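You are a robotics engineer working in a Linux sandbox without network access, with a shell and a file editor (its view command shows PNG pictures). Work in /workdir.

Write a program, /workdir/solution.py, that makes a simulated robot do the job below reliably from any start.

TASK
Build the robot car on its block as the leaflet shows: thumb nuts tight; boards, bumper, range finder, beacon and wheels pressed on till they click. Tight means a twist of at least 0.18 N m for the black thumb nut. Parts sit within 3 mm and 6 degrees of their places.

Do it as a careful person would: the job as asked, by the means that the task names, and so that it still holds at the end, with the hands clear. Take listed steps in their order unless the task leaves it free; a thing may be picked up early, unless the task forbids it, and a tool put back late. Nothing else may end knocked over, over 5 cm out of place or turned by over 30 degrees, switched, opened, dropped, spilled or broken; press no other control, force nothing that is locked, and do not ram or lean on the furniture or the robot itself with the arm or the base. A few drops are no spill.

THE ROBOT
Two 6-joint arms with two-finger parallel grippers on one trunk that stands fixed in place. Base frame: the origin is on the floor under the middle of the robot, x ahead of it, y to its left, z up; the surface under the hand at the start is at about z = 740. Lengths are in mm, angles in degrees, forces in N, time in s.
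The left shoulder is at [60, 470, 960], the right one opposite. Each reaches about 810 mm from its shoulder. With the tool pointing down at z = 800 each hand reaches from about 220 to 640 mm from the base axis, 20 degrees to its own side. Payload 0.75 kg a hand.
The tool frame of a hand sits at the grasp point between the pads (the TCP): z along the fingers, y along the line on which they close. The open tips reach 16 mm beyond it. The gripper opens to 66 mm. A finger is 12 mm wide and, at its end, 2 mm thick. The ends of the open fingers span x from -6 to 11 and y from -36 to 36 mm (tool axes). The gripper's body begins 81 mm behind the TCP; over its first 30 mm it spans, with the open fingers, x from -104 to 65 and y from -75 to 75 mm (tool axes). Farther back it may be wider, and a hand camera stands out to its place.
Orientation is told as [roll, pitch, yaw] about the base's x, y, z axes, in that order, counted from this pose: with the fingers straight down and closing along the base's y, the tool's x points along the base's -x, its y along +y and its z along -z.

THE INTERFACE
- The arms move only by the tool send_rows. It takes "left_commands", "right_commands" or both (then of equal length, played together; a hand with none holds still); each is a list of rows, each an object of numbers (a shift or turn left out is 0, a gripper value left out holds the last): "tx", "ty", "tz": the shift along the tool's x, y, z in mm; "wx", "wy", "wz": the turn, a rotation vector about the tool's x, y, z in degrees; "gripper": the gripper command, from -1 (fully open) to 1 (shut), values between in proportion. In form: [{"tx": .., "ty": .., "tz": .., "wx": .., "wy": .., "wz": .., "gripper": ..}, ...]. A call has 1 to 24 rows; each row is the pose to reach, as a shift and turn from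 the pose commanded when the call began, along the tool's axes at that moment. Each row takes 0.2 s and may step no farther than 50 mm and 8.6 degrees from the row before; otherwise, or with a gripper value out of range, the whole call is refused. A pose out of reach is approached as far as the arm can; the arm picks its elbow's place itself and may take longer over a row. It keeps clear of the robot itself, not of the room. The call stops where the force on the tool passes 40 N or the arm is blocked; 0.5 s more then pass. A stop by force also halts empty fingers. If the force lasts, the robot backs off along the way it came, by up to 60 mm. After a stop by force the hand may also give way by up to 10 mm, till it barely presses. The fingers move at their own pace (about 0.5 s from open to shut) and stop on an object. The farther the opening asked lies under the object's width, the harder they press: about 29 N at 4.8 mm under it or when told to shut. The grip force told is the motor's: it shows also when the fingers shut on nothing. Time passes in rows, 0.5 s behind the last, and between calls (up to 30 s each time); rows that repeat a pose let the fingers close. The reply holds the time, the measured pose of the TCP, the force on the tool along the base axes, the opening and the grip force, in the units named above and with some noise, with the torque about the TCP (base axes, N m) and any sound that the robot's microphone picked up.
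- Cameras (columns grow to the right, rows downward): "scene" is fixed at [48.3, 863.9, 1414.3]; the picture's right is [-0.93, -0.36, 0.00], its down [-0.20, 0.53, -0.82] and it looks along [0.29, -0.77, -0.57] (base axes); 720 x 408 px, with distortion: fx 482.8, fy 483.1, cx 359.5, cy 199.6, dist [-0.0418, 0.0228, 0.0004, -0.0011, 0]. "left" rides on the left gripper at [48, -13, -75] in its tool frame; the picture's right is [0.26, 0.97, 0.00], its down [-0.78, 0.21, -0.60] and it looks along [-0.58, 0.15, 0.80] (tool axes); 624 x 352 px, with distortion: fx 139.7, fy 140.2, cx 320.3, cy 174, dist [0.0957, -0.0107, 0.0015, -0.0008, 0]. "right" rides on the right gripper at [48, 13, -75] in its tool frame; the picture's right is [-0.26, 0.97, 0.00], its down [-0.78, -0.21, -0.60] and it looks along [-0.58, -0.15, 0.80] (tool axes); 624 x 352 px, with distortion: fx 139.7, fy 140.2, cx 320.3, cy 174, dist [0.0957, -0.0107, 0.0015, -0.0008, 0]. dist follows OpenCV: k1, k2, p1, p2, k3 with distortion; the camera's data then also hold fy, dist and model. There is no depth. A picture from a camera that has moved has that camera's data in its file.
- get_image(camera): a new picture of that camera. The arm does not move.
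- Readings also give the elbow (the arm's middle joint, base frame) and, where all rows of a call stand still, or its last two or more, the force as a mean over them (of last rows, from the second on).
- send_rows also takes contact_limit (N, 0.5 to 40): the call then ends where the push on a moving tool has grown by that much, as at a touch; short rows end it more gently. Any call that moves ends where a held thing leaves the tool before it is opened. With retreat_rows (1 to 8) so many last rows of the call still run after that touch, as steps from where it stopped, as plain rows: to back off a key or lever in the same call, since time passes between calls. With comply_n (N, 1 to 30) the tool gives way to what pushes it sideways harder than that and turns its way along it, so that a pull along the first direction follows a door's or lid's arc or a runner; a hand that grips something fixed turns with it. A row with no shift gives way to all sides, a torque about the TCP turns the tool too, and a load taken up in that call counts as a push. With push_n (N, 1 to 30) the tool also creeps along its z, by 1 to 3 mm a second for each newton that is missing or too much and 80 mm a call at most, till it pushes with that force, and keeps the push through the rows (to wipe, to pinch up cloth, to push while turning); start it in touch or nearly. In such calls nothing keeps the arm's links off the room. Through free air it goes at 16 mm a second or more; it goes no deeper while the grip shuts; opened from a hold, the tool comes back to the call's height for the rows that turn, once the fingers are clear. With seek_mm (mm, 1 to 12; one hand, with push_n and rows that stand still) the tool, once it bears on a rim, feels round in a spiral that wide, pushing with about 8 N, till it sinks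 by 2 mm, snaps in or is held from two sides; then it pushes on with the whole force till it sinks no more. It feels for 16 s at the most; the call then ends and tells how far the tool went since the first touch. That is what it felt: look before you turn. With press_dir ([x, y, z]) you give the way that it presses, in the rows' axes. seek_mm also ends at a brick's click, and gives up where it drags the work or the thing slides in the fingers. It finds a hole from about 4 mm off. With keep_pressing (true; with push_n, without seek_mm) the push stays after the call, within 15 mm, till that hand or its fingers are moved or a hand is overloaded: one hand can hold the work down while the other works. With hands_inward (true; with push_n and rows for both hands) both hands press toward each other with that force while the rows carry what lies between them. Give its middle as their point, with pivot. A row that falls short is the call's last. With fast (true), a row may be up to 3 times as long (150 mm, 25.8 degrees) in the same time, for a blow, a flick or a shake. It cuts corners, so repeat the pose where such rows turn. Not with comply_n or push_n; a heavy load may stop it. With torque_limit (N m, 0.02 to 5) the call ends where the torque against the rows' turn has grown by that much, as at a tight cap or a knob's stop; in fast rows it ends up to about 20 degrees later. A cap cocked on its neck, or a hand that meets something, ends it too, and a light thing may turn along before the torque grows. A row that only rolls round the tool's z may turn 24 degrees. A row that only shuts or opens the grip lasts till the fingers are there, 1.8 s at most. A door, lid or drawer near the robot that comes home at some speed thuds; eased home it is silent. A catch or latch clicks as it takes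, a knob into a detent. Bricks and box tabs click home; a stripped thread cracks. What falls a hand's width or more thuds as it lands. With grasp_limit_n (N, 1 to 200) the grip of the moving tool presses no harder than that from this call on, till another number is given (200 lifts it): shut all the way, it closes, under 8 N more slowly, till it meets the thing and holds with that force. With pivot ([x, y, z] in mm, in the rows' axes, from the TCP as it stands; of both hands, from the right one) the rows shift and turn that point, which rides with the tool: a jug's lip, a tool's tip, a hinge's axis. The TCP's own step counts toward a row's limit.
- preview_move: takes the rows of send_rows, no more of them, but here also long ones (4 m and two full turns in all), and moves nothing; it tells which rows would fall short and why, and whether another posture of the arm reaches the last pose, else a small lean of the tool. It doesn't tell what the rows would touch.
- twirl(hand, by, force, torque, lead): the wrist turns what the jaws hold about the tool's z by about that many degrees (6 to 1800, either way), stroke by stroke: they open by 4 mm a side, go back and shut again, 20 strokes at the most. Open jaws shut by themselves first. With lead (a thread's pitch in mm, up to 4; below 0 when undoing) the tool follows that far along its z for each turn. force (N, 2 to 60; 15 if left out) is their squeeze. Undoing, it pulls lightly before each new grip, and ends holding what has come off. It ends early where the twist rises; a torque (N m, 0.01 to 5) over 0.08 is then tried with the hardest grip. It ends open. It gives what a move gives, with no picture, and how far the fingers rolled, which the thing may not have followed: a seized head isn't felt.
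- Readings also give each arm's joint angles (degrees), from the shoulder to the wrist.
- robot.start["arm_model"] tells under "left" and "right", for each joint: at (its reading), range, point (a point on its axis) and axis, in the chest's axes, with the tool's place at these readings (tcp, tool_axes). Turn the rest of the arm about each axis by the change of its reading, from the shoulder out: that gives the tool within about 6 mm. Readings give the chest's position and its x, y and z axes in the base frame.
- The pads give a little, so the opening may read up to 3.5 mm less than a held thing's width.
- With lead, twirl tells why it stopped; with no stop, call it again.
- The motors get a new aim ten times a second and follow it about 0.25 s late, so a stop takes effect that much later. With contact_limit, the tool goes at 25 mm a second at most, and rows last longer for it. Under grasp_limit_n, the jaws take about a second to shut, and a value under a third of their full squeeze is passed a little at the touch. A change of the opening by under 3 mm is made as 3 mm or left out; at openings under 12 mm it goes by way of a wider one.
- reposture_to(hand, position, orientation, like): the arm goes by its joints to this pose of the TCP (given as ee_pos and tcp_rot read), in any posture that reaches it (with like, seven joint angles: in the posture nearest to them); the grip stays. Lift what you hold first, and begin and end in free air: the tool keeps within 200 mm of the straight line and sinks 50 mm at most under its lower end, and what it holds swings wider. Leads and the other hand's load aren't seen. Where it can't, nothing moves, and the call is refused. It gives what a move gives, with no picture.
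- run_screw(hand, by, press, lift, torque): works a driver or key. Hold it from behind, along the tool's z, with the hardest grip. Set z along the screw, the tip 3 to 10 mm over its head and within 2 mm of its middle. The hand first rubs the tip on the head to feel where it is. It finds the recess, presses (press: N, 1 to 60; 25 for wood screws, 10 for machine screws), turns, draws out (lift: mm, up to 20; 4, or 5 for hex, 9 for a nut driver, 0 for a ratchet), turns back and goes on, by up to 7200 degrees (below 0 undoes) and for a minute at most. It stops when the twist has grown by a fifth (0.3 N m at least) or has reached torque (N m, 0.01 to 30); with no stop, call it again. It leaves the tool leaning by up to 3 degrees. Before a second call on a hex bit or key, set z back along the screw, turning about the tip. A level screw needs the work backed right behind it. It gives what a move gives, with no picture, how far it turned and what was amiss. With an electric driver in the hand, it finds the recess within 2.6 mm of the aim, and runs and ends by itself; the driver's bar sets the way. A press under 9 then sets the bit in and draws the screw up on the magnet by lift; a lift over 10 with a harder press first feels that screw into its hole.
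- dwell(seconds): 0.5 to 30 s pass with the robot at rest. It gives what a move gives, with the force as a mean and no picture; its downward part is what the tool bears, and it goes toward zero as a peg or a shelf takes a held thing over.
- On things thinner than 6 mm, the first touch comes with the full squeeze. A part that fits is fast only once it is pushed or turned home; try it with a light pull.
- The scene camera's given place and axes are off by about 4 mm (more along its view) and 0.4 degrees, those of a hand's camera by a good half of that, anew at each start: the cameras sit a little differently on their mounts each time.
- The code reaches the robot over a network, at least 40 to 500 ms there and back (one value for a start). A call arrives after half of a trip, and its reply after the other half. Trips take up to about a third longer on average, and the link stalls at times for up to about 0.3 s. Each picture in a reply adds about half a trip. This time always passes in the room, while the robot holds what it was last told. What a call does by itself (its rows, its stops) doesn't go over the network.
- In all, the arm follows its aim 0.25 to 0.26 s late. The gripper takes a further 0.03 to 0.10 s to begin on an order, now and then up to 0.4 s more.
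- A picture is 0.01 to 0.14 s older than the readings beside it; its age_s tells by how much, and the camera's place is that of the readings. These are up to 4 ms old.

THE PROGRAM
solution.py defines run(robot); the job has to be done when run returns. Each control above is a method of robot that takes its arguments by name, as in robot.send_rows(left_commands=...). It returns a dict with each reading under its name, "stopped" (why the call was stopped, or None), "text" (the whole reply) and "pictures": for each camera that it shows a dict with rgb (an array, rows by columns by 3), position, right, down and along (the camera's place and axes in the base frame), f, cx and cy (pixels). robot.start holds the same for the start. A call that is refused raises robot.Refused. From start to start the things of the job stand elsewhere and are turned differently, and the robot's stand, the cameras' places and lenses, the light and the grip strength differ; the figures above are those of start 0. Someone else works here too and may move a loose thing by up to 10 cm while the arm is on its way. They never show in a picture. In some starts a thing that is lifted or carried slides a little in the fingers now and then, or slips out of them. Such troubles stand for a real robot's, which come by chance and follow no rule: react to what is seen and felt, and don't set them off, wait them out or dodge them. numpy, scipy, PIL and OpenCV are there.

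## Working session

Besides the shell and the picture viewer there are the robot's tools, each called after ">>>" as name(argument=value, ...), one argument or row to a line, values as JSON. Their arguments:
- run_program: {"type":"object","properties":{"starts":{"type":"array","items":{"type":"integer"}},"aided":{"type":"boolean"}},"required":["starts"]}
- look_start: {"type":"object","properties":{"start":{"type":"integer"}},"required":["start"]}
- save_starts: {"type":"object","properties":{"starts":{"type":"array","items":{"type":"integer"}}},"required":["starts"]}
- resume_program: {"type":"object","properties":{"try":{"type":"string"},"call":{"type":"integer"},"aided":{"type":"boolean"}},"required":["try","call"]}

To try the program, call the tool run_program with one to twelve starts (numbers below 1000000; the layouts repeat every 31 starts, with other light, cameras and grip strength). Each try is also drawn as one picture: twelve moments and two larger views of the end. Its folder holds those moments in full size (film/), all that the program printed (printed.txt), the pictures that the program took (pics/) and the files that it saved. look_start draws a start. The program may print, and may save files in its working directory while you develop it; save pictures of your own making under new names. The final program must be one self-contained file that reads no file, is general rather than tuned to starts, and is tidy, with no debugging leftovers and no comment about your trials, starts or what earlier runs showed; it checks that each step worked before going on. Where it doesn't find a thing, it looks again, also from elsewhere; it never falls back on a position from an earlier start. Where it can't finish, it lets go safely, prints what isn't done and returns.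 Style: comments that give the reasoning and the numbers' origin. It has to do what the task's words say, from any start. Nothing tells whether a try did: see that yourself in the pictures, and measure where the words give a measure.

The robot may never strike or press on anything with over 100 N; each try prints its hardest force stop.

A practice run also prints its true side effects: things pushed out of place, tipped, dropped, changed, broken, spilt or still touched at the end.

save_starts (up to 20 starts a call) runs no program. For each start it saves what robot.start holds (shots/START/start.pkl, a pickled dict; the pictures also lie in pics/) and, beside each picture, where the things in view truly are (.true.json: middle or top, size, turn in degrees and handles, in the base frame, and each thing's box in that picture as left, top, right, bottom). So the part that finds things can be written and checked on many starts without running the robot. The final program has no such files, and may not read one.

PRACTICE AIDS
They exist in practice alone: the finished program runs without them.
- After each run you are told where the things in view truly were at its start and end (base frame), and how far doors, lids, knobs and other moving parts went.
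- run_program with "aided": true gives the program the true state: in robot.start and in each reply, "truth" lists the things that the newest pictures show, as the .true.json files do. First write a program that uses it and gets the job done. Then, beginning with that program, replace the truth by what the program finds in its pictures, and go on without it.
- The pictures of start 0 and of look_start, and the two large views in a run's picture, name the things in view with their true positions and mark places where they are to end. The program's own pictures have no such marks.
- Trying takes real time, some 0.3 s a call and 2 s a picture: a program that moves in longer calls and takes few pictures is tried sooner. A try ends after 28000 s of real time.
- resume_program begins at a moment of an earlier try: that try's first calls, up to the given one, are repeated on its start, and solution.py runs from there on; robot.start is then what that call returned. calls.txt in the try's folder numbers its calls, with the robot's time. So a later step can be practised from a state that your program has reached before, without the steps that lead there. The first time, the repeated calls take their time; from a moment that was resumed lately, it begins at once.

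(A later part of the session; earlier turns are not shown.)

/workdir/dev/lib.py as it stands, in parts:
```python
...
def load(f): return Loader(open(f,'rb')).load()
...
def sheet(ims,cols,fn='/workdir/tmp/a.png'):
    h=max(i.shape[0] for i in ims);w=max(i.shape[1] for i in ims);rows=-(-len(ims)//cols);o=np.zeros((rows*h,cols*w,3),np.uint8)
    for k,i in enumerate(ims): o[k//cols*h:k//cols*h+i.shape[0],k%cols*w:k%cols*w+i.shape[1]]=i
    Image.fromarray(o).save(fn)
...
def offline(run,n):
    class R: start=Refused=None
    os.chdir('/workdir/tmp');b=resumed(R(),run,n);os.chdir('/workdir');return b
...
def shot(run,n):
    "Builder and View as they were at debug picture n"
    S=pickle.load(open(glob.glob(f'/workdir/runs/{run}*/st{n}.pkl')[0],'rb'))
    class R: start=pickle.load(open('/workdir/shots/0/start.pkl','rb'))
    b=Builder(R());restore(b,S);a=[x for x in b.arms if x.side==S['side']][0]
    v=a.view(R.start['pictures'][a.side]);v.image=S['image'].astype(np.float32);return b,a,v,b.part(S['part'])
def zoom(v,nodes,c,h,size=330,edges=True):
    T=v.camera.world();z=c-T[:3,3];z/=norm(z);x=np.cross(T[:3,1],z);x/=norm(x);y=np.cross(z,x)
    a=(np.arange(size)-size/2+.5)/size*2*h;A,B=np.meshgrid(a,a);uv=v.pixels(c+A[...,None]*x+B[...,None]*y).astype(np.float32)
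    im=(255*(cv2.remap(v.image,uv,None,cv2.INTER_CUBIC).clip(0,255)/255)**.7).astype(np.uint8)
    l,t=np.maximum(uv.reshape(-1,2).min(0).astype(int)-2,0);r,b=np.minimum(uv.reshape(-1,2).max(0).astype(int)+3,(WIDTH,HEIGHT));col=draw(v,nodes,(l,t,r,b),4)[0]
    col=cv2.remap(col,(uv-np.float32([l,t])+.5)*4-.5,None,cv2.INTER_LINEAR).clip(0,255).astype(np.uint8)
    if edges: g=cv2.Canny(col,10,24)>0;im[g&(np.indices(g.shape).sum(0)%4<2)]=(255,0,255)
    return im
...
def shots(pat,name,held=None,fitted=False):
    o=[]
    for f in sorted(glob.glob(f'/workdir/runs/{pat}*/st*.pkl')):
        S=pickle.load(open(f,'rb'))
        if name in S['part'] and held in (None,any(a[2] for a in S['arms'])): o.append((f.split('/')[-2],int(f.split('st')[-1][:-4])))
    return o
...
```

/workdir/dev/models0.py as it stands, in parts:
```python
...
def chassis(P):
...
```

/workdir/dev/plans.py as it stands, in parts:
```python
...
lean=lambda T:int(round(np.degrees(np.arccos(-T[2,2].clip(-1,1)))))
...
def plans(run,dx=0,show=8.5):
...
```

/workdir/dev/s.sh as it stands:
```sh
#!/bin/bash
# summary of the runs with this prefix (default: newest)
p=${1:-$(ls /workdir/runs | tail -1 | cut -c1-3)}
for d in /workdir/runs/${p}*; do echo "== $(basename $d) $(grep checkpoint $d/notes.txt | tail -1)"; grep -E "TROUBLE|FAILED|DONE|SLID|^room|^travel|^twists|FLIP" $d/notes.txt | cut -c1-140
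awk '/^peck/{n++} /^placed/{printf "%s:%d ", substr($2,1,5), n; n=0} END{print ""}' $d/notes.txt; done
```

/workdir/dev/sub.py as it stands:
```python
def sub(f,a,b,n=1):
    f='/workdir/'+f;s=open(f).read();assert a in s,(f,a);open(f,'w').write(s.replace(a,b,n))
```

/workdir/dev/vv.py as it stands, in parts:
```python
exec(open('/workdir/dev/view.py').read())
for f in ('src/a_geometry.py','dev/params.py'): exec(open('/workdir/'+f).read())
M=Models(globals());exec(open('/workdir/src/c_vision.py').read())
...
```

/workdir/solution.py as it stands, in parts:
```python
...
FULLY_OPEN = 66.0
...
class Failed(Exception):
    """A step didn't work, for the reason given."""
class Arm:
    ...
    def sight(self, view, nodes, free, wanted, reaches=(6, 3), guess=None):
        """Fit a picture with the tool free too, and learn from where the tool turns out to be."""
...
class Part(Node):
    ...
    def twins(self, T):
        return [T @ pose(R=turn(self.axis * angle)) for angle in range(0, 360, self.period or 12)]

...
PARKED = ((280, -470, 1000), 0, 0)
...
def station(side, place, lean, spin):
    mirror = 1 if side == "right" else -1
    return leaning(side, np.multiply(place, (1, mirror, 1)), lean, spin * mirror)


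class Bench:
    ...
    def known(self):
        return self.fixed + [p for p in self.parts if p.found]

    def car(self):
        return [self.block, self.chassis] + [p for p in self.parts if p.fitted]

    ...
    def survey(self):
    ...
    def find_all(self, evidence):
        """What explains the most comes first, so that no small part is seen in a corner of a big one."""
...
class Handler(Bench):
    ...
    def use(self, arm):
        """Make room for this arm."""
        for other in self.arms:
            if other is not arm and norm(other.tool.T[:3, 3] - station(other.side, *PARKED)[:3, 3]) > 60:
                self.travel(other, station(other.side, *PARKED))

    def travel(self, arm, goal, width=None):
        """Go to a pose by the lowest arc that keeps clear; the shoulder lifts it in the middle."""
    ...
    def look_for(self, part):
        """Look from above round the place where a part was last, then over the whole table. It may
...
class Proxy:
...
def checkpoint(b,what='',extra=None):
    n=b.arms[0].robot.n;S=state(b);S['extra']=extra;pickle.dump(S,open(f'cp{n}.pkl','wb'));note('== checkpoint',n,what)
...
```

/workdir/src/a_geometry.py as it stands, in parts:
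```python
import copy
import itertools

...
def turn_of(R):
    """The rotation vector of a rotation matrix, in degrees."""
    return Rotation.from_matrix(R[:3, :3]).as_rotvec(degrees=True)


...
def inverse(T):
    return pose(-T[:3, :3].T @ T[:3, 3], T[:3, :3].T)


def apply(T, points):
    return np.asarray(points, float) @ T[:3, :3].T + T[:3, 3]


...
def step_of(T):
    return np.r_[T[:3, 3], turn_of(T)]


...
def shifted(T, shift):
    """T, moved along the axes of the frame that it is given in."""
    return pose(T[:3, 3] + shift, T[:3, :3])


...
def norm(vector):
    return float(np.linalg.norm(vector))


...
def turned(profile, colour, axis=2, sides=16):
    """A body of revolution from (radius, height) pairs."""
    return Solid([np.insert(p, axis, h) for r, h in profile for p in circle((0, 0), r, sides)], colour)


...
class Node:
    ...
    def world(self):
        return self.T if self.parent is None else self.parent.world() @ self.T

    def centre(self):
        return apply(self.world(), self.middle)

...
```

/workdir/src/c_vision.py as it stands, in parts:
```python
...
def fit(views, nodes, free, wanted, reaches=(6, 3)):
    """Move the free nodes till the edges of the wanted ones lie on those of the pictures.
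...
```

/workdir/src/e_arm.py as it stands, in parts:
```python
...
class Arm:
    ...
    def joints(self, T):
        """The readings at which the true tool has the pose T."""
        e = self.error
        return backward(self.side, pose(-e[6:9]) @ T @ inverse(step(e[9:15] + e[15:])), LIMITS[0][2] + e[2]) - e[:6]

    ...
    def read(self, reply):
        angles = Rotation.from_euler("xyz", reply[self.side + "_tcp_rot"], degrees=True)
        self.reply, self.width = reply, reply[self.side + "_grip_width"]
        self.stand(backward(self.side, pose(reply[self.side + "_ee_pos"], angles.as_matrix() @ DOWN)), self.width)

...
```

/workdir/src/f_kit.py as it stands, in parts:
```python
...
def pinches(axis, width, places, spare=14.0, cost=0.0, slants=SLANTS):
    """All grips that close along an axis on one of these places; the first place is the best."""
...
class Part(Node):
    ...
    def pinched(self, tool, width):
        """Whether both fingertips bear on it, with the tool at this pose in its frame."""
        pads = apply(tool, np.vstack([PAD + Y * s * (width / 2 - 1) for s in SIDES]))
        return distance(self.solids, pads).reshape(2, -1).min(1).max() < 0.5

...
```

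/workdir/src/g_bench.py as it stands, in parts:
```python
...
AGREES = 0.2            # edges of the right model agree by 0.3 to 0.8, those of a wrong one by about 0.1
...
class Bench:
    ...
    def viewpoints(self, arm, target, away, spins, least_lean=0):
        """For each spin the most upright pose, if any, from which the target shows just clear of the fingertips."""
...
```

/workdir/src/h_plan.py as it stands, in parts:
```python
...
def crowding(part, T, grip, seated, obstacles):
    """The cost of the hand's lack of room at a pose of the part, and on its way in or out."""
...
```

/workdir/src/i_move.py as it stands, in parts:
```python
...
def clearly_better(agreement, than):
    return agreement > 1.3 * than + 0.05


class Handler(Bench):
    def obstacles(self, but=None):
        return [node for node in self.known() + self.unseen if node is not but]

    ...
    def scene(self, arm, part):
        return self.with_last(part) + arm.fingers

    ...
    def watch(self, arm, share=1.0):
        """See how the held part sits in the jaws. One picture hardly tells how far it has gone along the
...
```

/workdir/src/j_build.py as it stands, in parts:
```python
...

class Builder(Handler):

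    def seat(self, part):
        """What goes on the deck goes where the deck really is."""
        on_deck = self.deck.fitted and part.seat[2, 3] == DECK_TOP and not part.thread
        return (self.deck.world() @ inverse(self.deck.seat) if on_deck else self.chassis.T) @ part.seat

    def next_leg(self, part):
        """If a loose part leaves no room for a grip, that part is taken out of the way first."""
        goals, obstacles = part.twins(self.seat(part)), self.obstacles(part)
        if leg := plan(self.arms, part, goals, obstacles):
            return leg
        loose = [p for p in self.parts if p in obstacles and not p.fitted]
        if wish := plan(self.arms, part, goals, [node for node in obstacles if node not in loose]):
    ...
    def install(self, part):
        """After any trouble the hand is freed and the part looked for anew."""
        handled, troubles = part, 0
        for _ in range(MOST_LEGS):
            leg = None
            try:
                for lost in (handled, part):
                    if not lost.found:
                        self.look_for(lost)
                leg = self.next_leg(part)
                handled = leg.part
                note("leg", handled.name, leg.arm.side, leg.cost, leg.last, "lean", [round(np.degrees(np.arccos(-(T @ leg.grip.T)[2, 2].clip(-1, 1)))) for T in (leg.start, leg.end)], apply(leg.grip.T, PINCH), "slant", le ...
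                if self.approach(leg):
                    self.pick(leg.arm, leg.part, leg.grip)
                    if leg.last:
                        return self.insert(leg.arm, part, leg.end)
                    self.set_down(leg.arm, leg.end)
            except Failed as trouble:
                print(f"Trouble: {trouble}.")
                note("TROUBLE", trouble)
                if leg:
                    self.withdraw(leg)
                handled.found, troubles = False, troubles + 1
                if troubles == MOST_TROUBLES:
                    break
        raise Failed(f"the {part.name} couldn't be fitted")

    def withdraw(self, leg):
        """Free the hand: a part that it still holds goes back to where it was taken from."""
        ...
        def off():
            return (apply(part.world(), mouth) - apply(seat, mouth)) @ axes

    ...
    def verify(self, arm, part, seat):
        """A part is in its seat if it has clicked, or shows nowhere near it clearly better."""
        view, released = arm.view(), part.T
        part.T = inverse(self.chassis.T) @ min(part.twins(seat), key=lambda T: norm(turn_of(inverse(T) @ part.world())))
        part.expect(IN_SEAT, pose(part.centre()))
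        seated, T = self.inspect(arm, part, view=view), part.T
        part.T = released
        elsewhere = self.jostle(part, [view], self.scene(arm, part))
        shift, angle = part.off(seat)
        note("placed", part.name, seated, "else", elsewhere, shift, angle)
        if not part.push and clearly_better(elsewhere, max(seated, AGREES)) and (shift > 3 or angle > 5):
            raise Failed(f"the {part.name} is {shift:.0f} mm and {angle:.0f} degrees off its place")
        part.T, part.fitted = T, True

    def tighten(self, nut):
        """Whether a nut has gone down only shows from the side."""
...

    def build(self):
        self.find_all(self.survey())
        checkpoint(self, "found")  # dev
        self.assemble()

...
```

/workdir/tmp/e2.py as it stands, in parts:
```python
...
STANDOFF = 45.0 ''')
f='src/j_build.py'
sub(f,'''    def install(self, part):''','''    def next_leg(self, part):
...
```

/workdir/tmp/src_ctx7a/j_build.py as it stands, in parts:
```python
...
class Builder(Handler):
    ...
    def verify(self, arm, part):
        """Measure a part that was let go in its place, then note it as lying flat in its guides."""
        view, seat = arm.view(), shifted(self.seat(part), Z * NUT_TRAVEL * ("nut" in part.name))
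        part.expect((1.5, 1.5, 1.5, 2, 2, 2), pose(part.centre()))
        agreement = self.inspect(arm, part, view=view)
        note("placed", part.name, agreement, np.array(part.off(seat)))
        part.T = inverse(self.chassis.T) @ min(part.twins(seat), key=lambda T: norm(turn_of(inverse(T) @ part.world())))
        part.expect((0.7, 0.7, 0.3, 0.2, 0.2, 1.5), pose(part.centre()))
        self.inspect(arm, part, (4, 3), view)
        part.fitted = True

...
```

```bash
cd /workdir && cat > tmp/ver.py <<'E'
exec(open('/workdir/dev/lib.py').read())
import io
res={}
log=[]
def note(*a): log.append(a)
def debug(*a): pass
for run in sys.argv[1:]:
    L=open(f'runs/{run}/notes.txt').read().split('\n')
    for i,l in enumerate(L):
        if l.startswith('placed'):
            n=int(L[i-1].split()[0][1:]);o=[]
            for fake in (0,1):
                b,a,v,p=shot(run,n);p.fitted=False;a.view=lambda v=v:v;push=p.push;p.push=0
                seat=shifted(b.seat(p),Z*p.thread)
                if fake: seat=shifted(seat,-p.out*min(p.entry,9));p.T=inverse(b.chassis.T)@shifted(p.world(),-p.out*min(p.entry,9)*.5)
                try: b.verify(a,p,seat);r=''
                except Failed: r='!'
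                x=log[-1];o.append(f'{x[2]*100:.0f}/{x[4]*100:.0f}{r}')
            res.setdefault(p.name,[]).append(' '.join(o))
for k,v in res.items(): print(k.ljust(17),' | '.join(v))
E
(python tmp/ver.py 045_start1 045_start3 045_start4 > tmp/p1.txt & python tmp/ver.py 045_start5 046_start2 046_start7 046_start8 > tmp/p2.txt; wait); cat tmp/p1.txt tmp/p2.txt
```

```text
left motor        31/34 10/34! | 38/39 10/37! | 31/34 10/34!
right motor       44/42 12/42! | 51/50 8/51! | 49/48 8/48!
cell pack         43/40 21/40! | 56/56 30/55! | 49/48 30/48!
motor clamp       40/39 1/40! | 46/51 1/40! | 42/17 5/39!
bumper            59/59 54/59 | 43/49 40/49 | 58/58 53/59
driver board      40/41 22/41! | 28/29 7/29 | 31/33 22/34!
long spacer       37/37 20/35! | 36/32 20/38! | 39/41 22/41!
short spacer      55/57 32/51! | 57/55 34/52! | 55/60 30/52!
deck              69/70 27/70! | 72/73 28/73! | 70/70 27/70!
front nut         74/77 12/77! | 74/83 15/82! | 83/89 19/88!
rear nut          68/69 13/63! | 73/73 14/71! | 44/50 14/52!
controller board  57/58 37/58! | 58/58 35/59! | 54/59 40/57!
breadboard        64/66 45/66! | 64/65 50/65 | 63/69 27/69!
battery           48/51 15/51! | 61/63 13/64! | 36/55! 26/56!
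beacon            34/38 13/39! | 50/55 25/55! | 53/49 19/53!
range finder      32/33 28/35 | 54/53 43/54 | 51/54 41/54
left wheel        61/59 10/59! | 66/67 12/59! | 61/63 12/63!
right wheel       64/65 16/65! | 71/70 24/70! | 71/74 12/74!
left motor        47/47 8/44! | 44/45 7/42! | 35/37 10/38! | 49/49 9/48!
right motor       41/44 13/44! | 34/36 12/36! | 47/46 9/44! | 34/35 10/38!
cell pack         46/46 33/46 | 47/47 30/46! | 45/45 27/43! | 52/52 32/51!
motor clamp       29/30 6/30 | 24/27 7/26 | 29/30 10/29 | 43/47 4/47!
bumper            55/59 52/58 | 56/58 52/59 | 45/48 40/49 | 55/58 52/58
driver board      42/40 15/40! | 37/37 12/37! | 28/28 11/28 | 38/38 25/37
long spacer       30/33 14/29 | 34/43 17/41! | 33/43 14/44! | 3/19 7/18
short spacer      45/50 30/46! | 53/52 28/56! | 56/63 37/45 | 44/37 28/38
deck              64/66 23/66! | 63/66 24/66! | 70/71 27/71!
front nut         76/81 16/81! | 83/85 17/85! | 78/82 40/81!
rear nut          65/65 12/65! | 62/69 14/69!
controller board  48/55 14/55! | 58/58 34/58!
breadboard        62/65 31/64! | 62/61 40/62!
battery           54/60 14/62! | 50/56 14/59!
beacon            61/60 37/61!
range finder      53/54 44/52
```

```bash
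cd /workdir && cat > tmp/e1.py <<'E'
exec(open('dev/sub.py').read())
sub('src/j_build.py','max(seated, AGREES)) and (shift > 3 or angle > 5)','max(seated, 0.75 * AGREES)) and (shift > 4 or angle > 5)')
E
python tmp/e1.py; cat > tmp/v.py <<'E'
exec(open('/workdir/dev/lib.py').read())
def debug(*a): pass
L=open('runs/045_start4/notes.txt').read().split('\n');i=[k for k,l in enumerate(L) if l.startswith('placed battery')][0];n=int(L[i-1].split()[0][1:])
b,a,v,p=shot('045_start4',n);p.fitted=False;a.view=lambda v=v:v
try: b.verify(a,p,b.seat(p))
except Failed as e: print(e)
# the slide
b0,a0,v0,p0=shot('046_start7',287)
b,a,v,p=shot('046_start7',289);a.view=lambda v=v:v;p.T=p0.T;b.watch(a,0.4);print(apply(p.T,p.middle),apply(p0.T,p.middle))
for run,ns in (('046_start8',[276,284,307,321]),('046_start2',[250])):
  A=sorted(n for r,n in shots(run,'deck',True))
  for n in ns:
    b,a,v,p=shot(run,n);a.view=lambda v=v:v;print(run,n)
    if A.index(n): p.T=shot(run,A[A.index(n)-1])[3].T
    try: b.watch(a,0.4);print('  agreement',fit([v],b.scene(a,p),[p],[p],(3,))[p])
    except Failed as e: print(e)
E
python tmp/v.py
```

```text
placed battery 0.36 else 0.55 7.54 10.59
the battery is 8 mm and 11 degrees off its place
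SLID short spacer 0.22 [0.63 0.19] [ 2.19 -0.32  7.5   0.11  2.05 -0.05] 13.50
[ 4.64 -0.43 23.16] [ 2.36 -0.08 15.65]
046_start8 276
SLID deck 0.28 [0.29 0.57] [-0.44 -0.59  3.27  5.7  -2.02 -0.34] 21.80
  agreement (np.float64(0.5770742201132437), 798)
046_start8 284
SLID deck 0.13 [0.4 0.2] [ -1.67  -0.78   3.9    1.02 -21.55   1.57] 21.80
  agreement (np.float64(0.39139872668885944), 603)
046_start8 307
SLID deck 0.09 [0.56 0.13] [-0.36  0.27  0.29  2.73 25.9  -1.1 ] 21.80
  agreement (np.float64(0.58450134243845), 781)
046_start8 321
SLID deck 0.13 [0.43 0.27] [ -0.49  -0.67   1.2    0.32 -23.57   1.64] 21.80
  agreement (np.float64(0.4380160817910507), 598)
046_start2 250
SLID deck 0.33 [0.53 0.54] [-0.09 -0.26  1.59  2.66 -1.01 -0.69] 21.70
  agreement (np.float64(0.5434180934199826), 772)
```

```bash
cd /workdir && cat > tmp/v.py <<'E'
exec(open('/workdir/dev/lib.py').read())
def debug(*a): pass
L=open('runs/045_start4/notes.txt').read().split('\n');i=[k for k,l in enumerate(L) if l.startswith('placed battery')][0];n=int(L[i-1].split()[0][1:])
print('\n'.join(x[:140] for x in L[i-9:i+2]))
b,a,v,p=shot('045_start4',n);p.fitted=False;a.view=lambda v=v:v;c=p.centre()
ims=[zoom(v,[],c,45,300,False),zoom(v,b.scene(a,p),c,45,300)]
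try: b.verify(a,p,b.seat(p))
except Failed as e: print(e,step_of(inverse(b.seat(p))@p.world()))
ims.append(zoom(v,b.scene(a,p),c,45,300));sheet(ims,3)
E
python tmp/v.py; ls runs/045_start4 | grep -v -E "^(ov|st|cp)"
```

```text
peck [-0.   -1.18] [ 0.46  0.27 15.45]
  #816 see 0.43/123 deck 0.33 tool [-0.4 -0.1 0.0 0.0 -0.0 0.0] part [0.1 0.1 -0.0 0.1 -0.3 0.0]
peck [-1.02  0.59] [ 1.03  1.05 15.47]
peck [ 1.02 -0.59] [ 1.37  0.32 15.47]
peck [0 0] [ 1.27 -0.05 15.39]
  #826 see 0.41/121 deck 0.25 tool [0.0 0.0 -0.1 0.0 -0.0 0.0] part [0.0 0.0 -0.0 0.0 -0.2 0.0]
peck [1.94 0.71] [ 2.78 -0.13  9.04]
lowered 1.97
  #831 see 0.43/62 contr 0.49 tool [-0.6 0.0 0.2 0.0 -0.1 0.0] part [0.1 0.2 -2.4 0.2 -0.3 0.2]
placed battery 0.43 [2.53 0.98]
  #831 see 0.36/75 contr 0.49 tool [0.0 -0.0 0.1 0.0 -0.0 0.0] part [0.1 -0.3 -0.0 0.0 -0.0 0.0]
placed battery 0.36 else 0.55 7.54 10.59
the battery is 8 mm and 11 degrees off its place [  2.56   1.83  -3.23  15.06  -4.94 176.64]
calls.txt
film
film.png
log.txt
moves.pkl
notes.txt
pics
printed.txt
solution.py
```

View /workdir/tmp/a.png

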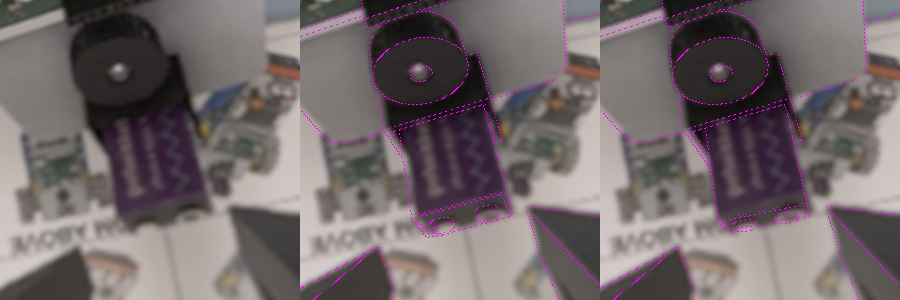

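```bash
cd /workdir && cat > tmp/e1.py <<'E'
exec(open('dev/sub.py').read())
f='src/j_build.py'
sub(f,'''        """A part is in its seat if it has clicked, or shows nowhere near it clearly better."""
        view, released = arm.view(), part.T
        part.T = inverse(self.chassis.T) @ min(part.twins(seat), key=lambda T: norm(turn_of(inverse(T) @ part.world())))
''','''        """A part is in its seat if it has clicked, or unless it clearly shows to be raised or turned."""
        view, released = arm.view(), part.T
        seat = min(part.twins(seat), key=lambda T: norm(turn_of(inverse(T) @ part.world())))
        part.T = inverse(self.chassis.T) @ seat
''')
sub(f,'''        shift, angle = part.off(seat)
        note("placed", part.name, seated, "else", elsewhere, shift, angle)
        if not part.push and clearly_better(elsewhere, max(seated, 0.75 * AGREES)) and (shift > 4 or angle > 5):
            raise Failed(f"the {part.name} is {shift:.0f} mm and {angle:.0f} degrees off its place")
''','''        rise = part.centre()[2] - apply(seat, part.middle)[2]
        yaw = abs(turn_of(inverse(seat) @ part.world())[2]) * bool(part.period)
        note("placed", part.name, seated, "else", elsewhere, rise, yaw)
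        if not part.push and clearly_better(elsewhere, max(seated, 0.75 * AGREES)) and (rise > 2.5 or yaw > 5):
            raise Failed(f"the {part.name} sits {rise:.0f} mm high and {yaw:.0f} degrees askew")
''')
s=open('/workdir/'+f).read();a=s.index('    def build(')
open('/workdir/'+f,'w').write(s[:a]+'''    def review(self):
        """Look at the finished car from both sides. Returns the parts on its outside that show from neither."""
        outside = [part for part in self.parts if part.seat[2, 3] > 30 or "wheel" in part.name or part.name == "bumper"]
        best = dict.fromkeys(outside, 0.0)
        for arm in self.arms:
            self.use(arm)
            for T in itertools.islice(self.viewpoints(arm, self.deck.centre(), 150, (0, 30, -30), 35), 1):
                self.travel(arm, T, FULLY_OPEN)
                seen = arm.sight(arm.view(), self.known() + arm.fingers, [], self.car())
                best = {part: max(best[part], seen[part][0]) for part in outside}
        note("review", {part.name: round(agreement, 2) for part, agreement in best.items()})
        return [part for part in outside if best[part] < AGREES / 2]

    def build(self):
        self.find_all(self.survey())
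        for part in self.parts:
            if not part.found:                # it would be an obstacle that isn't known
                with contextlib.suppress(Failed):
                    self.look_for(part)
        checkpoint(self, "found")  # dev
        self.assemble()  # dev

    def assemble(self):  # dev
        for part in self.parts:
            if part.fitted: continue  # dev
            self.install(part)
            if part.thread:
                self.tighten(part)
            self.done.append(part)
            checkpoint(self, part.name)  # dev
        for part in self.review():
            self.done.remove(part)

    def rest(self):
        """Put down what a hand still holds, and take both hands away."""
        for arm in self.arms:
            with contextlib.suppress(Failed):
                if arm.held:
                    self.withdraw(self.leg)
                self.travel(arm, station(arm.side, *PARKED), FULLY_OPEN)


def run(robot):
    builder = Builder(robot)
    try:
        builder.build()
    except Exception as trouble:              # whatever it is, the hands have to let go safely
        print(f"Stopped: {trouble}.")
    builder.rest()
    missing = [part.name for part in builder.parts if part not in builder.done]
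    print("Not done: " + ", ".join(missing) + "." if missing else "The car is built.")
''')
sub(f,'''class Builder(Handler):
''','''class Builder(Handler):

    def __init__(self, robot):
        super().__init__(robot)
        self.done, self.leg = [], None
''')
sub(f,'''            leg = None
            try:
                for lost''','''            self.leg = None
            try:
                for lost''')
sub(f,'''                leg = self.next_leg(part)
''','''                leg = self.leg = self.next_leg(part)
''')
sub(f,'''                if leg:
                    self.withdraw(leg)
''','''                if self.leg:
                    self.withdraw(self.leg)
''')
sub('src/a_geometry.py','import copy\n','import contextlib\nimport copy\n')
E
python tmp/e1.py; cat dev/build.py; cat > tmp/full.py <<'E'
_run=run
def run(robot):
    import traceback
    build=Builder.build
    def logged(b):
        try: build(b);note('DONE')
        except Exception as e: note('FAILED',e,'' if isinstance(e,Failed) else traceback.format_exc());raise
    Builder.build=logged
    _run(Proxy(robot))
E
python dev/build.py tmp/full.py && python -c "import ast;ast.parse(open('solution.py').read())"
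```

```text
"""python dev/build.py [dev script]: joins src/* into solution.py; with a script, appends the dev harness and it."""
import glob,re,sys
s=''.join(open(f).read() for f in sorted(glob.glob('/workdir/src/*.py')))
s=re.sub(r'\bP\((-?[\d.]+)\)',r'\1',s)
if len(sys.argv)>1: s+='\n\n'+open('/workdir/dev/harness.py').read()+'\n\n'+open(sys.argv[1]).read()
compile(s,'solution.py','exec');open('/workdir/solution.py','w').write(s);print(len(s.splitlines()),'lines')
2319 lines
```

>>> run_program(
  starts=[2,6,7,8],
)

```text
start 2: the program ran to its end; ended at 2128 s after 968 calls; force stops 2, the hardest at 40 N; side effects: none; picture: runs/047_start2/film.png
truly, at the start (base frame, mm): drive motor middle [552.0, 239.0, 751.0], turned -161.0 degrees; drive motor middle [504.0, -138.0, 751.0], turned -9.0 degrees; motor clamp middle [423.0, 495.0, 749.0], turned -68.0 degrees; cell pack middle [470.0, 284.0, 755.0], turned 76.0 degrees; short spacer middle [423.0, -44.0, 746.0], turned -148.0 degrees; long spacer middle [336.0, -78.0, 760.0], turned 138.0 degrees; car deck middle [464.0, -319.0, 771.0], turned -87.0 degrees; purple battery middle [506.0, 408.0, 763.0], turned -33.0 degrees; kit wheel middle [697.0, 245.0, 773.0], turned 67.0 degrees; kit wheel middle [596.0, -137.0, 773.0], turned 88.0 degrees; driver board middle [532.0, 489.0, 755.0], turned -14.0 degrees; bumper middle [579.0, 343.0, 750.0], turned -127.0 degrees; black thumb nut middle [539.0, 138.0, 747.0], turned 4.0 degrees; black thumb nut middle [473.0, -42.0, 747.0], turned -145.0 degrees; kit breadboard middle [570.0, -201.0, 745.0], turned -178.0 degrees; controller board middle [412.0, -128.0, 750.0], turned -83.0 degrees
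truly, at the end (base frame, mm): drive motor middle [569.0, 95.0, 795.0], turned 12.0 degrees; drive motor middle [569.0, 5.0, 795.0], turned 164.0 degrees; motor clamp middle [586.0, 50.0, 809.0], turned -91.0 degrees; cell pack middle [517.0, 50.0, 799.0], turned 90.0 degrees; long spacer middle [436.0, 51.0, 804.0], turned -172.0 degrees; car deck middle [511.0, 51.0, 834.0], turned -90.0 degrees; purple battery middle [613.0, 51.0, 850.0], turned -90.0 degrees; kit wheel middle [591.0, 120.0, 795.0], turned 0.0 degrees; kit wheel middle [591.0, -19.0, 795.0], turned 1.0 degrees; driver board middle [471.0, 50.0, 799.0], turned -90.0 degrees; bumper middle [408.0, 51.0, 794.0], turned -91.0 degrees; black thumb nut middle [437.0, 50.0, 835.0], turned -48.0 degrees; black thumb nut middle [587.0, 50.0, 834.0], turned 32.0 degrees; kit breadboard middle [476.0, 51.0, 832.0], turned -89.0 degrees; controller board middle [539.0, 50.0, 837.0], turned -90.0 degrees; range finder middle [408.0, 51.0, 842.0], turned -89.0 degrees
Trouble: the right motor isn't where it was.
Trouble: the controller board doesn't go in.
Trouble: the left wheel fell out of the jaws.
Not done: bumper.

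start 6: the program ran to its end; ended at 782 s after 382 calls; force stops 0; side effects: none; picture: runs/047_start6/film.png
truly, at the start (base frame, mm): drive motor middle [662.0, 201.0, 751.0], turned -172.0 degrees; drive motor middle [607.0, -59.0, 751.0], turned -3.0 degrees; motor clamp middle [504.0, 213.0, 749.0], turned -55.0 degrees; cell pack middle [517.0, 330.0, 755.0], turned 46.0 degrees; short spacer middle [515.0, -46.0, 746.0], turned -110.0 degrees; long spacer middle [378.0, 178.0, 760.0], turned 81.0 degrees; car deck middle [512.0, -326.0, 771.0], turned -90.0 degrees; purple battery middle [571.0, 187.0, 763.0], turned -92.0 degrees; kit wheel middle [615.0, 270.0, 773.0], turned 101.0 degrees; kit wheel middle [703.0, -163.0, 773.0], turned 93.0 degrees; driver board middle [570.0, 402.0, 755.0], turned 93.0 degrees; bumper middle [653.0, 139.0, 750.0], turned 6.0 degrees; black thumb nut middle [416.0, -60.0, 747.0], turned 28.0 degrees; black thumb nut middle [427.0, 258.0, 747.0], turned -111.0 degrees; kit breadboard middle [353.0, 82.0, 745.0], turned -45.0 degrees; controller board middle [509.0, -150.0, 750.0], turned -152.0 degrees
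truly, at the end (base frame, mm): drive motor middle [619.0, 94.0, 795.0], turned 153.0 degrees; drive motor middle [377.0, -90.0, 751.0], turned 124.0 degrees; motor clamp middle [504.0, 213.0, 749.0], turned -55.0 degrees; cell pack middle [517.0, 330.0, 755.0], turned 46.0 degrees; short spacer middle [515.0, -46.0, 746.0], turned -110.0 degrees; long spacer middle [378.0, 178.0, 760.0], turned 81.0 degrees; car deck middle [512.0, -326.0, 771.0], turned -90.0 degrees; purple battery middle [571.0, 187.0, 763.0], turned -92.0 degrees; kit wheel middle [615.0, 270.0, 773.0], turned 101.0 degrees; kit wheel middle [703.0, -163.0, 773.0], turned 93.0 degrees; driver board middle [570.0, 402.0, 755.0], turned 93.0 degrees; bumper middle [653.0, 139.0, 750.0], turned 6.0 degrees; black thumb nut middle [416.0, -60.0, 747.0], turned 28.0 degrees; black thumb nut middle [427.0, 258.0, 747.0], turned -111.0 degrees; kit breadboard middle [353.0, 82.0, 745.0], turned -45.0 degrees; controller board middle [509.0, -150.0, 750.0], turned -152.0 degrees
Trouble: the right motor has slid too far in the jaws.
Trouble: the right motor has slid too far in the jaws.
Trouble: the right motor has slid too far in the jaws.
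Trouble: the right motor has slid too far in the jaws.
Trouble: the right motor has slid too far in the jaws.
Trouble: the right motor isn't where it was.
Trouble: the right motor has slid too far in the jaws.
Trouble: the right motor has slid too far in the jaws.
Stopped: the right motor couldn't be fitted.
Not done: right motor, cell pack, motor clamp, bumper, driver board, long spacer, short spacer, deck, front nut, rear nut, controller board, breadboard, battery, beacon, range finder, left wheel, right wheel.

start 7: the program ran to its end; ended at 2101 s after 863 calls; force stops 1, the hardest at 40 N; side effects: none; picture: runs/047_start7/film.png
truly, at the start (base frame, mm): drive motor middle [588.0, 119.0, 751.0], turned -169.0 degrees; drive motor middle [609.0, -175.0, 751.0], turned 32.0 degrees; motor clamp middle [690.0, 235.0, 749.0], turned 11.0 degrees; cell pack middle [509.0, 96.0, 755.0], turned -87.0 degrees; short spacer middle [376.0, 242.0, 746.0], turned -87.0 degrees; long spacer middle [460.0, 66.0, 760.0], turned 176.0 degrees; car deck middle [614.0, -431.0, 771.0], turned -100.0 degrees; purple battery middle [340.0, 210.0, 763.0], turned -68.0 degrees; kit wheel middle [522.0, 177.0, 773.0], turned 89.0 degrees; kit wheel middle [588.0, -266.0, 773.0], turned 95.0 degrees; driver board middle [492.0, 289.0, 755.0], turned -127.0 degrees; bumper middle [296.0, -79.0, 750.0], turned 24.0 degrees; black thumb nut middle [352.0, -265.0, 747.0], turned -109.0 degrees; black thumb nut middle [390.0, -151.0, 747.0], turned 59.0 degrees; kit breadboard middle [333.0, 54.0, 745.0], turned -5.0 degrees; controller board middle [476.0, -245.0, 750.0], turned -116.0 degrees
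truly, at the end (base frame, mm): drive motor middle [570.0, -5.0, 795.0], turned 8.0 degrees; drive motor middle [569.0, -95.0, 795.0], turned 166.0 degrees; motor clamp middle [586.0, -50.0, 809.0], turned -95.0 degrees; cell pack middle [517.0, -50.0, 799.0], turned -90.0 degrees; long spacer middle [437.0, -49.0, 804.0], turned 19.0 degrees; car deck middle [512.0, -49.0, 834.0], turned -90.0 degrees; purple battery middle [613.0, -49.0, 850.0], turned 90.0 degrees; kit wheel middle [591.0, 19.0, 795.0], turned -180.0 degrees; kit wheel middle [590.0, -120.0, 795.0], turned 0.0 degrees; driver board middle [471.0, -50.0, 799.0], turned -90.0 degrees; bumper middle [408.0, -49.0, 794.0], turned -89.0 degrees; black thumb nut middle [437.0, -50.0, 835.0], turned 70.0 degrees; black thumb nut middle [587.0, -50.0, 834.0], turned -176.0 degrees; kit breadboard middle [477.0, -49.0, 832.0], turned -91.0 degrees; controller board middle [540.0, -50.0, 838.0], turned -89.0 degrees; range finder middle [408.0, -49.0, 842.0], turned -91.0 degrees
Trouble: the cell pack isn't where it was.
Trouble: the long spacer fell out of the jaws.
Not done: bumper, range finder.

start 8: the program ran to its end; ended at 1507 s after 744 calls; force stops 0; side effects: none; picture: runs/047_start8/film.png
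truly, at the start (base frame, mm): drive motor middle [587.0, 201.0, 751.0], turned -177.0 degrees; drive motor middle [577.0, -52.0, 751.0], turned 6.0 degrees; motor clamp middle [555.0, 364.0, 749.0], turned 150.0 degrees; cell pack middle [455.0, 183.0, 755.0], turned -64.0 degrees; short spacer middle [596.0, 153.0, 746.0], turned -108.0 degrees; long spacer middle [401.0, 351.0, 760.0], turned 169.0 degrees; car deck middle [420.0, -343.0, 771.0], turned -75.0 degrees; purple battery middle [241.0, 323.0, 763.0], turned 93.0 degrees; kit wheel middle [559.0, 288.0, 773.0], turned 109.0 degrees; kit wheel middle [578.0, -202.0, 773.0], turned 102.0 degrees; driver board middle [378.0, 209.0, 755.0], turned -62.0 degrees; bumper middle [448.0, 282.0, 750.0], turned -9.0 degrees; black thumb nut middle [514.0, 172.0, 747.0], turned -66.0 degrees; black thumb nut middle [239.0, 16.0, 747.0], turned 141.0 degrees; kit breadboard middle [470.0, -72.0, 745.0], turned -89.0 degrees; controller board middle [403.0, -175.0, 750.0], turned -109.0 degrees
truly, at the end (base frame, mm): drive motor middle [569.0, 95.0, 795.0], turned 56.0 degrees; drive motor middle [569.0, 5.0, 795.0], turned 125.0 degrees; motor clamp middle [586.0, 50.0, 809.0], turned 91.0 degrees; cell pack middle [516.0, 51.0, 799.0], turned 90.0 degrees; long spacer middle [437.0, 50.0, 804.0], turned -3.0 degrees; car deck middle [511.0, 50.0, 835.0], turned -90.0 degrees; purple battery middle [613.0, 50.0, 850.0], turned -90.0 degrees; kit wheel middle [590.0, 120.0, 795.0], turned -179.0 degrees; kit wheel middle [591.0, -19.0, 795.0], turned 0.0 degrees; driver board middle [470.0, 50.0, 799.0], turned -89.0 degrees; bumper middle [407.0, 51.0, 794.0], turned -91.0 degrees; black thumb nut middle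 [586.0, 50.0, 835.0], turned 52.0 degrees; black thumb nut middle [436.0, 50.0, 835.0], turned -174.0 degrees; kit breadboard middle [476.0, 50.0, 832.0], turned -89.0 degrees; controller board middle [539.0, 49.0, 839.0], turned -90.0 degrees; range finder middle [408.0, 50.0, 842.0], turned -90.0 degrees
Not done: bumper.
```

```bash
cd /workdir; bash dev/s.sh 047; grep -E "^review|^placed motor clamp|^votes" runs/047*/notes.txt | cut -c1-330
```

```text
== 047_start2 == checkpoint 961 right wheel
TROUBLE the right motor isn't where it was
travel left -5.03 [540. 142. 785.] [436.  55. 879.]
twists [0.   0.   0.1  0.04 0.   0.05 0.24 0.49 0.47]
twists [0.   0.   0.09 0.08 0.07 0.09 0.08 0.14 0.1  0.17 0.23 0.29 0.35]
TROUBLE the controller board doesn't go in
SLID left wheel 0.09 [0.13 0.24] [ 0.21 -0.1   1.66  4.68 -3.07 -3.19] 0.00
TROUBLE the left wheel fell out of the jaws
DONE
left:1 right:1 cell:1 motor:1 bumpe:1 drive:1 long:1 short:3 deck:2 front:2 front:0 rear:1 rear:0 contr:22 bread:1 batte:1 beaco:1 range:2 left:2 right:1 
== 047_start6 == checkpoint 70 left motor
room 4.99 [ 49.7   70.5   31.73 -44.04  46.72  66.26]
room 5.03 [ 49.8   70.89  30.93 -44.04  47.41  66.09]
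room 5.03 [ 49.81  70.91  30.89 -44.02  47.44  66.07]
room 5.03 [ 49.81  70.93  30.85 -44.    47.46  66.05]
room 5.08 [ 49.97  71.61  29.5  -44.03  48.54  65.84]
room 5.08 [ 49.97  71.66  29.39 -43.97  48.6   65.77]
room 5.08 [ 49.98  71.7   29.29 -43.93  48.65  65.7 ]
room 5.15 [ 50.16  73.02  26.54 -43.44  50.56  64.75]
TROUBLE the right motor has slid too far in the jaws
room 6.06 [ 49.72  70.58  31.25 -43.04  47.41  65.45]
room 6.09 [ 49.67  70.42  31.55 -43.05  47.18  65.48]
room 6.09 [ 49.67  70.44  31.51 -43.04  47.2   65.47]
room 6.09 [ 49.68  70.45  31.49 -43.03  47.22  65.46]
room 6.02 [ 49.79  70.89  30.62 -43.09  47.9   65.29]
room 6.02 [ 49.8   70.92  30.55 -43.07  47.95  65.27]
room 6.02 [ 49.8   70.95  30.49 -43.05  48.    65.25]
room 6.05 [ 49.83  71.41  29.51 -42.82  48.69  64.76]
room 6.05 [ 49.85  71.45  29.41 -42.79  48.77  64.74]
room 6.05 [ 49.86  71.48  29.34 -42.78  48.82  64.73]
room 5.97 [ 50.    72.5   27.19 -42.3   50.32  63.84]
TROUBLE the right motor has slid too far in the jaws
room 5.83 [ 50.01  72.58  27.13 -42.56  50.35  64.04]
TROUBLE the right motor has slid too far in the jaws
room 5.45 [ 48.65  74.67  20.   -31.84  55.85  54.67]
TROUBLE the right motor has slid too far in the jaws
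travel right -0.94 [590. -49. 784.] [347. -54. 784.]
room 5.68 [ 49.91  72.46  27.36 -42.34  50.01  63.91]
TROUBLE the right motor has slid too far in the jaws
TROUBLE the right motor isn't where it was
room 5.98 [ 49.9   71.25  30.07 -43.66  48.24  65.77]
room 6.00 [ 49.93  71.51  29.55 -43.55  48.59  65.59]
room 6.00 [ 49.94  71.52  29.52 -43.54  48.63  65.6 ]
room 6.00 [ 49.94  71.53  29.5  -43.54  48.65  65.61]
room 6.00 [ 50.09  71.97  28.6  -43.5   49.47  65.46]
room 6.00 [ 50.08  72.03  28.46 -43.45  49.52  65.38]
TROUBLE the right motor has slid too far in the jaws
room 5.78 [ 49.9   70.52  31.75 -44.27  47.2   66.65]
room 5.77 [ 49.94  70.64  31.52 -44.35  47.37  66.69]
room 5.77 [ 49.92  70.69  31.41 -44.31  47.4   66.62]
room 5.77 [ 49.91  70.73  31.32 -44.28  47.43  66.56]
room 5.81 [ 50.04  71.34  30.   -44.    48.56  66.05]
room 5.81 [ 50.03  71.48  29.73 -43.9   48.66  65.91]
room 5.81 [ 50.02  71.6   29.48 -43.82  48.75  65.79]
room 5.85 [ 50.1   72.01  28.61 -43.63  49.44  65.46]
TROUBLE the right motor has slid too far in the jaws
FAILED the right motor couldn't be fitted 
left:1 
== 047_start7 == checkpoint 856 right wheel
TROUBLE the cell pack isn't where it was
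travel right -2.69 [305. -73. 790.] [403. -67. 830.]
TROUBLE the long spacer fell out of the jaws
twists [0.   0.   0.08 0.1  0.07 0.24 0.44 0.42]
twists [0.   0.   0.08 0.06 0.07 0.11 0.11 0.14 0.24 0.25 0.41 0.39]
travel right -1.14 [560. -53. 894.] [ 398. -159.  786.]
travel right -1.73 [ 433. -159.  781.] [434. -91. 877.]
DONE
left:1 right:1 cell:1 motor:1 bumpe:1 drive:1 long:1 short:1 deck:1 front:1 front:0 rear:4 rear:0 contr:1 bread:1 batte:5 beaco:4 range:1 left:1 right:1 
== 047_start8 == checkpoint 737 right wheel
SLID deck 0.32 [0.31 0.59] [ 1.1   0.15  3.03 -6.53 -0.66  0.87] 21.80
twists [ 0.    0.    0.02  0.05 -0.01  0.1   0.42  0.47]
twists [0.   0.   0.22 0.23 0.21 0.22 0.26 0.14 0.27 0.23 0.25 0.26 0.14 0.19 0.24 0.24 0.23 0.27]
DONE
left:1 right:1 cell:1 motor:1 bumpe:3 drive:1 long:1 short:1 deck:4 front:1 front:0 rear:2 rear:0 contr:1 bread:1 batte:1 beaco:1 range:1 left:1 right:1 
runs/047_start2/notes.txt:placed motor clamp 0.27 else 0.27 -1.58 0.09
runs/047_start2/notes.txt:votes 11.96
runs/047_start2/notes.txt:review {'bumper': 0.0, 'deck': np.float64(0.45), 'front nut': np.float64(0.25), 'rear nut': np.float64(0.66), 'controller board': np.float64(0.54), 'breadboard': np.float64(0.51), 'battery': np.float64(0.55), 'beacon': np.float64(0.41), 'range finder': np.float64(0.73), 'left wheel': np.float64(0.75), '
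runs/047_start7/notes.txt:placed motor clamp 0.44 else 0.42 -0.33 1.75
runs/047_start7/notes.txt:votes 14.43
runs/047_start7/notes.txt:review {'bumper': 0.0, 'deck': np.float64(0.6), 'front nut': np.float64(0.62), 'rear nut': np.float64(0.7), 'controller board': np.float64(0.56), 'breadboard': np.float64(0.65), 'battery': np.float64(0.54), 'beacon': np.float64(0.44), 'range finder': 0.0, 'left wheel': np.float64(0.79), 'right wheel': n
runs/047_start8/notes.txt:placed motor clamp 0.45 else 0.48 -0.26 0.11
runs/047_start8/notes.txt:votes 30.53
runs/047_start8/notes.txt:review {'bumper': 0.0, 'deck': np.float64(0.58), 'front nut': np.float64(0.39), 'rear nut': np.float64(0.73), 'controller board': np.float64(0.51), 'breadboard': np.float64(0.6), 'battery': np.float64(0.63), 'beacon': np.float64(0.46), 'range finder': np.float64(0.55), 'left wheel': np.float64(0.77), 'r
```

```bash
cd /workdir && grep -n -A45 "checkpoint.*left motor" runs/047_start6/notes.txt | cut -c1-150
```

```text
54:== checkpoint 70 left motor
55-leg right motor right 16.06 True lean [49, 49] [-20.    0.   13.5] slant 12 
56-there? right motor 0.54 else 0.39 0.53 0.23 0.44
57-  #73 see 0.52/94 chass 0.37 tool [0.0 0.3 0.2 -0.2 0.0 -0.0] part [-0.1 0.7 -0.0 -0.0 -0.0 0.1]
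58-  #75 see 0.52/116 chass 0.21 tool [0.1 -0.0 0.0 -0.0 0.0 -0.0] part [-0.4 -0.1 -0.1 -0.0 -0.0 -0.1]
59-gripping right motor [-0.49  0.49  0.43]
60-width 15.60 18.61
61-  #81 see 0.50/110 chass 0.29 tool [-0.1 0.1 0.1 0.0 0.0 0.0] part [0.8 1.0 0.4 2.9 0.6 3.4]
62-  #83 see 0.52/106 chass 0.46 tool [0.2 0.2 -0.3 -0.0 0.0 0.0] part [0.0 0.2 -0.1 0.5 -0.0 0.6]
63-room 4.99 [ 49.7   70.5   31.73 -44.04  46.72  66.26]
64-  #85 see 0.50/107 chass 0.43 tool [0.0 0.3 0.0 0.0 0.0 0.0] part [0.0 0.1 -0.0 0.3 0.0 0.3]
65-peck [0 0 0] [ 3.35  1.83 13.95]
66-room 5.03 [ 49.8   70.89  30.93 -44.04  47.41  66.09]
67-peck [0 0 0] [ 2.44  1.46 12.86]
68-room 5.03 [ 49.81  70.91  30.89 -44.02  47.44  66.07]
69-peck [1.02 0.59 0.  ] [ 4.76  6.15 20.75]
70-room 5.03 [ 49.81  70.93  30.85 -44.    47.46  66.05]
71-  #95 see 0.49/102 chass 0.43 tool [-0.2 0.3 -0.0 0.0 0.1 -0.0] part [0.0 0.1 -0.1 0.4 0.0 0.4]
72-peck [-1.02 -0.59  0.  ] [ 1.57  2.48 15.76]
73-room 5.08 [ 49.97  71.61  29.5  -44.03  48.54  65.84]
74-peck [0.   1.18 0.  ] [ 2.52  6.08 23.41]
75-room 5.08 [ 49.97  71.66  29.39 -43.97  48.6   65.77]
76-peck [-0.   -1.18  0.  ] [ 3.08  3.8  20.5 ]
77-room 5.08 [ 49.98  71.7   29.29 -43.93  48.65  65.7 ]
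78-  #105 see 0.55/106 chass 0.44 tool [-0.1 0.1 0.0 -0.0 0.0 -0.0] part [0.0 0.2 -0.0 0.5 -0.1 0.5]
79-peck [-1.02  0.59  0.  ] [ 5.49  7.93 43.69]
80-room 5.15 [ 50.16  73.02  26.54 -43.44  50.56  64.75]
81-TROUBLE the right motor has slid too far in the jaws
82-  #110 see 0.55/108 chass 0.30 tool [0.1 0.4 0.2 0.0 -0.0 0.0] part [0.3 0.1 0.3 0.6 -0.5 0.3]
83-  #114 see 0.54/89 chass 0.31 tool [-0.2 -0.2 -0.1 -0.0 0.0 0.0] part [1.5 2.5 -0.0 -0.0 -0.0 3.0]
84-glance right 0.51 [-0.14  0.24 -0.23 -0.   -0.05 -0.05]
85-glance right 0.51 [ 0.21 -0.25 -0.21  0.    0.05 -0.04]
86-glance right 0.19 [-0.24 -0.2   0.06  0.04 -0.07 -0.01]
87-seek right motor 1.00 0.41 [612. -59. 751.] -0.14
88-seek askew 0.41 [612. -60. 750.] -1.57
89-seek right motor 1.00 0.41 [612. -59. 751.] -0.06
90-seek askew 0.42 [612. -59. 750.] -1.56
91-seek right motor 0.85 0.21 [613. -55. 756.] -0.02
92-seek askew 0.21 [613. -55. 756.] -1.17
93-seek right motor 0.85 0.17 [613. -58. 756.] 0.01
94-seek right motor 0.85 0.19 [613. -53. 756.] -0.00
95-seek right motor 0.85 0.13 [508.  18. 756.] -0.00
96-seek right motor 0.85 0.40 [612. -52. 751.] -0.06
97-seek askew 0.40 [613. -52. 750.] -0.86
98-seek askew 0.27 [782.  41. 777.] 2.12
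99-leg right motor right 16.22 True lean [49, 49] [-20.    0.   13.5] slant 12 
```

```bash
cd /workdir && cat > tmp/w6.py <<'E'
exec(open('/workdir/dev/plans.py').read().split("if __name__")[0])
b=offline('047_start6',70)
d=b.parts[1];obs=b.obstacles(d);T=b.seat(d);print(T[:3,3],[a.error[:9] for a in b.arms])
for sl in (0,6,12):
  for x,z in ((-20,13.5),(-20,15.5),(-27,13.5),(-27,15.5)):
    G=pinches(Y,18.2,[(x,0,z)],slants=(sl,-sl));G=[g for g in G if g.T[2,2]<-.4 and d.pinched(g.T,g.width)];o=[]
    for a in b.arms:
        Q=a.joints(T@np.array([g.T for g in G]));best=None
        for k in np.argsort(Q[:,1]):
            if Q[k,2]>21 and abs(Q[k,5])<165 and np.isfinite(c:=crowding(d,T,G[k],True,obs)): best=f'{a.side} lean {lean(G[k].T)} up{int(G[k].T[2,0]>0)} q {Q[k,1:3]} c {c:.1f}';break
        o.append(best)
    print(sl,x,z,o)
E
python tmp/w6.py; python - <<'E'
import pickle
s=pickle.load(open('/workdir/shots/0/start.pkl','rb'))
print([j['range'] for j in s['arm_model']['right']['joints']] if 'joints' in s['arm_model']['right'] else s['arm_model']['right'])
E
```

```text
[623.     5.97 783.8 ] [array([-0.25, -0.13,  0.12,  0.36, -1.  ,  2.59, -1.49, -1.01,  0.78]), array([-0.16, -0.08,  0.14,  0.97, -0.34, -0.67,  1.05, -4.2 , -0.25])]
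0 -20 13.5 [None, 'left lean 48 up0 q [72.8  26.59] c 0.4']
0 -20 15.5 [None, 'left lean 48 up0 q [72.57 26.67] c 0.4']
0 -27 13.5 [None, 'left lean 48 up0 q [70.16 31.95] c 0.6']
0 -27 15.5 [None, 'left lean 48 up0 q [69.94 32.  ] c 0.3']
6 -20 13.5 ['right lean 54 up0 q [69.49 37.21] c 0.4', 'left lean 36 up1 q [72.3  22.92] c 0.8']
6 -20 15.5 ['right lean 54 up0 q [69.24 37.31] c 0.0', 'left lean 36 up1 q [72.13 22.87] c 0.3']
6 -27 13.5 ['right lean 54 up0 q [67.8  40.68] c 0.6', 'left lean 36 up1 q [68.91 29.75] c 0.8']
6 -27 15.5 ['right lean 54 up0 q [67.56 40.77] c 0.3', 'left lean 36 up1 q [68.73 29.72] c 0.3']
12 -20 13.5 ['right lean 55 up0 q [64.6  47.67] c 0.1', 'left lean 32 up1 q [70.38 24.97] c 0.3']
12 -20 15.5 ['right lean 55 up0 q [64.36 47.75] c 0.1', 'left lean 32 up1 q [70.24 24.88] c 0.0']
12 -27 13.5 ['right lean 49 up1 q [63.58 47.24] c 0.5', 'left lean 32 up1 q [67.2  31.39] c 0.8']
12 -27 15.5 ['right lean 49 up1 q [63.35 47.29] c 0.4', None]
{'at': [52.61, 19.51, 0.0, 77.57, 0.12, 83.73, 52.3], 'range': [[-175.0, 175.0], [-104.0, 70.0], [0.0, 0.0], [2.0, 178.0], [-175.0, 175.0], [-105.0, 126.0], [-175.0, 175.0]], 'point': [[60.0, -470.0, -48.0], [60.0, -470.0, 0.0], [60.0, -470.0, 0.0], [154.9, -345.8, 262.9], [275.4, -188.1, 238.2], [335.7, -109.2, 225.9], [334.6, -110.3, 121.1]], 'axis': [[0.0, 0.0, 1.0], [-0.7946, 0.6072, 0.0], [0.0, 0.0, 0.0], [-0.7946, 0.6072, 0.0], [0.6026, 0.7885, -0.1233], [-0.7944, 0.6074, 0.0021], [-0.0103, -0.01, -0.9999]], 'slides': [False, False, False, False, False, False, False], 'tcp': [333.7, -111.2, 26.2], 'tool_axes': [[-0.9999, -0.0044, 0.0096], [-0.0045, 0.9999, -0.01], [-0.0095, -0.01, -0.9999]]}
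```

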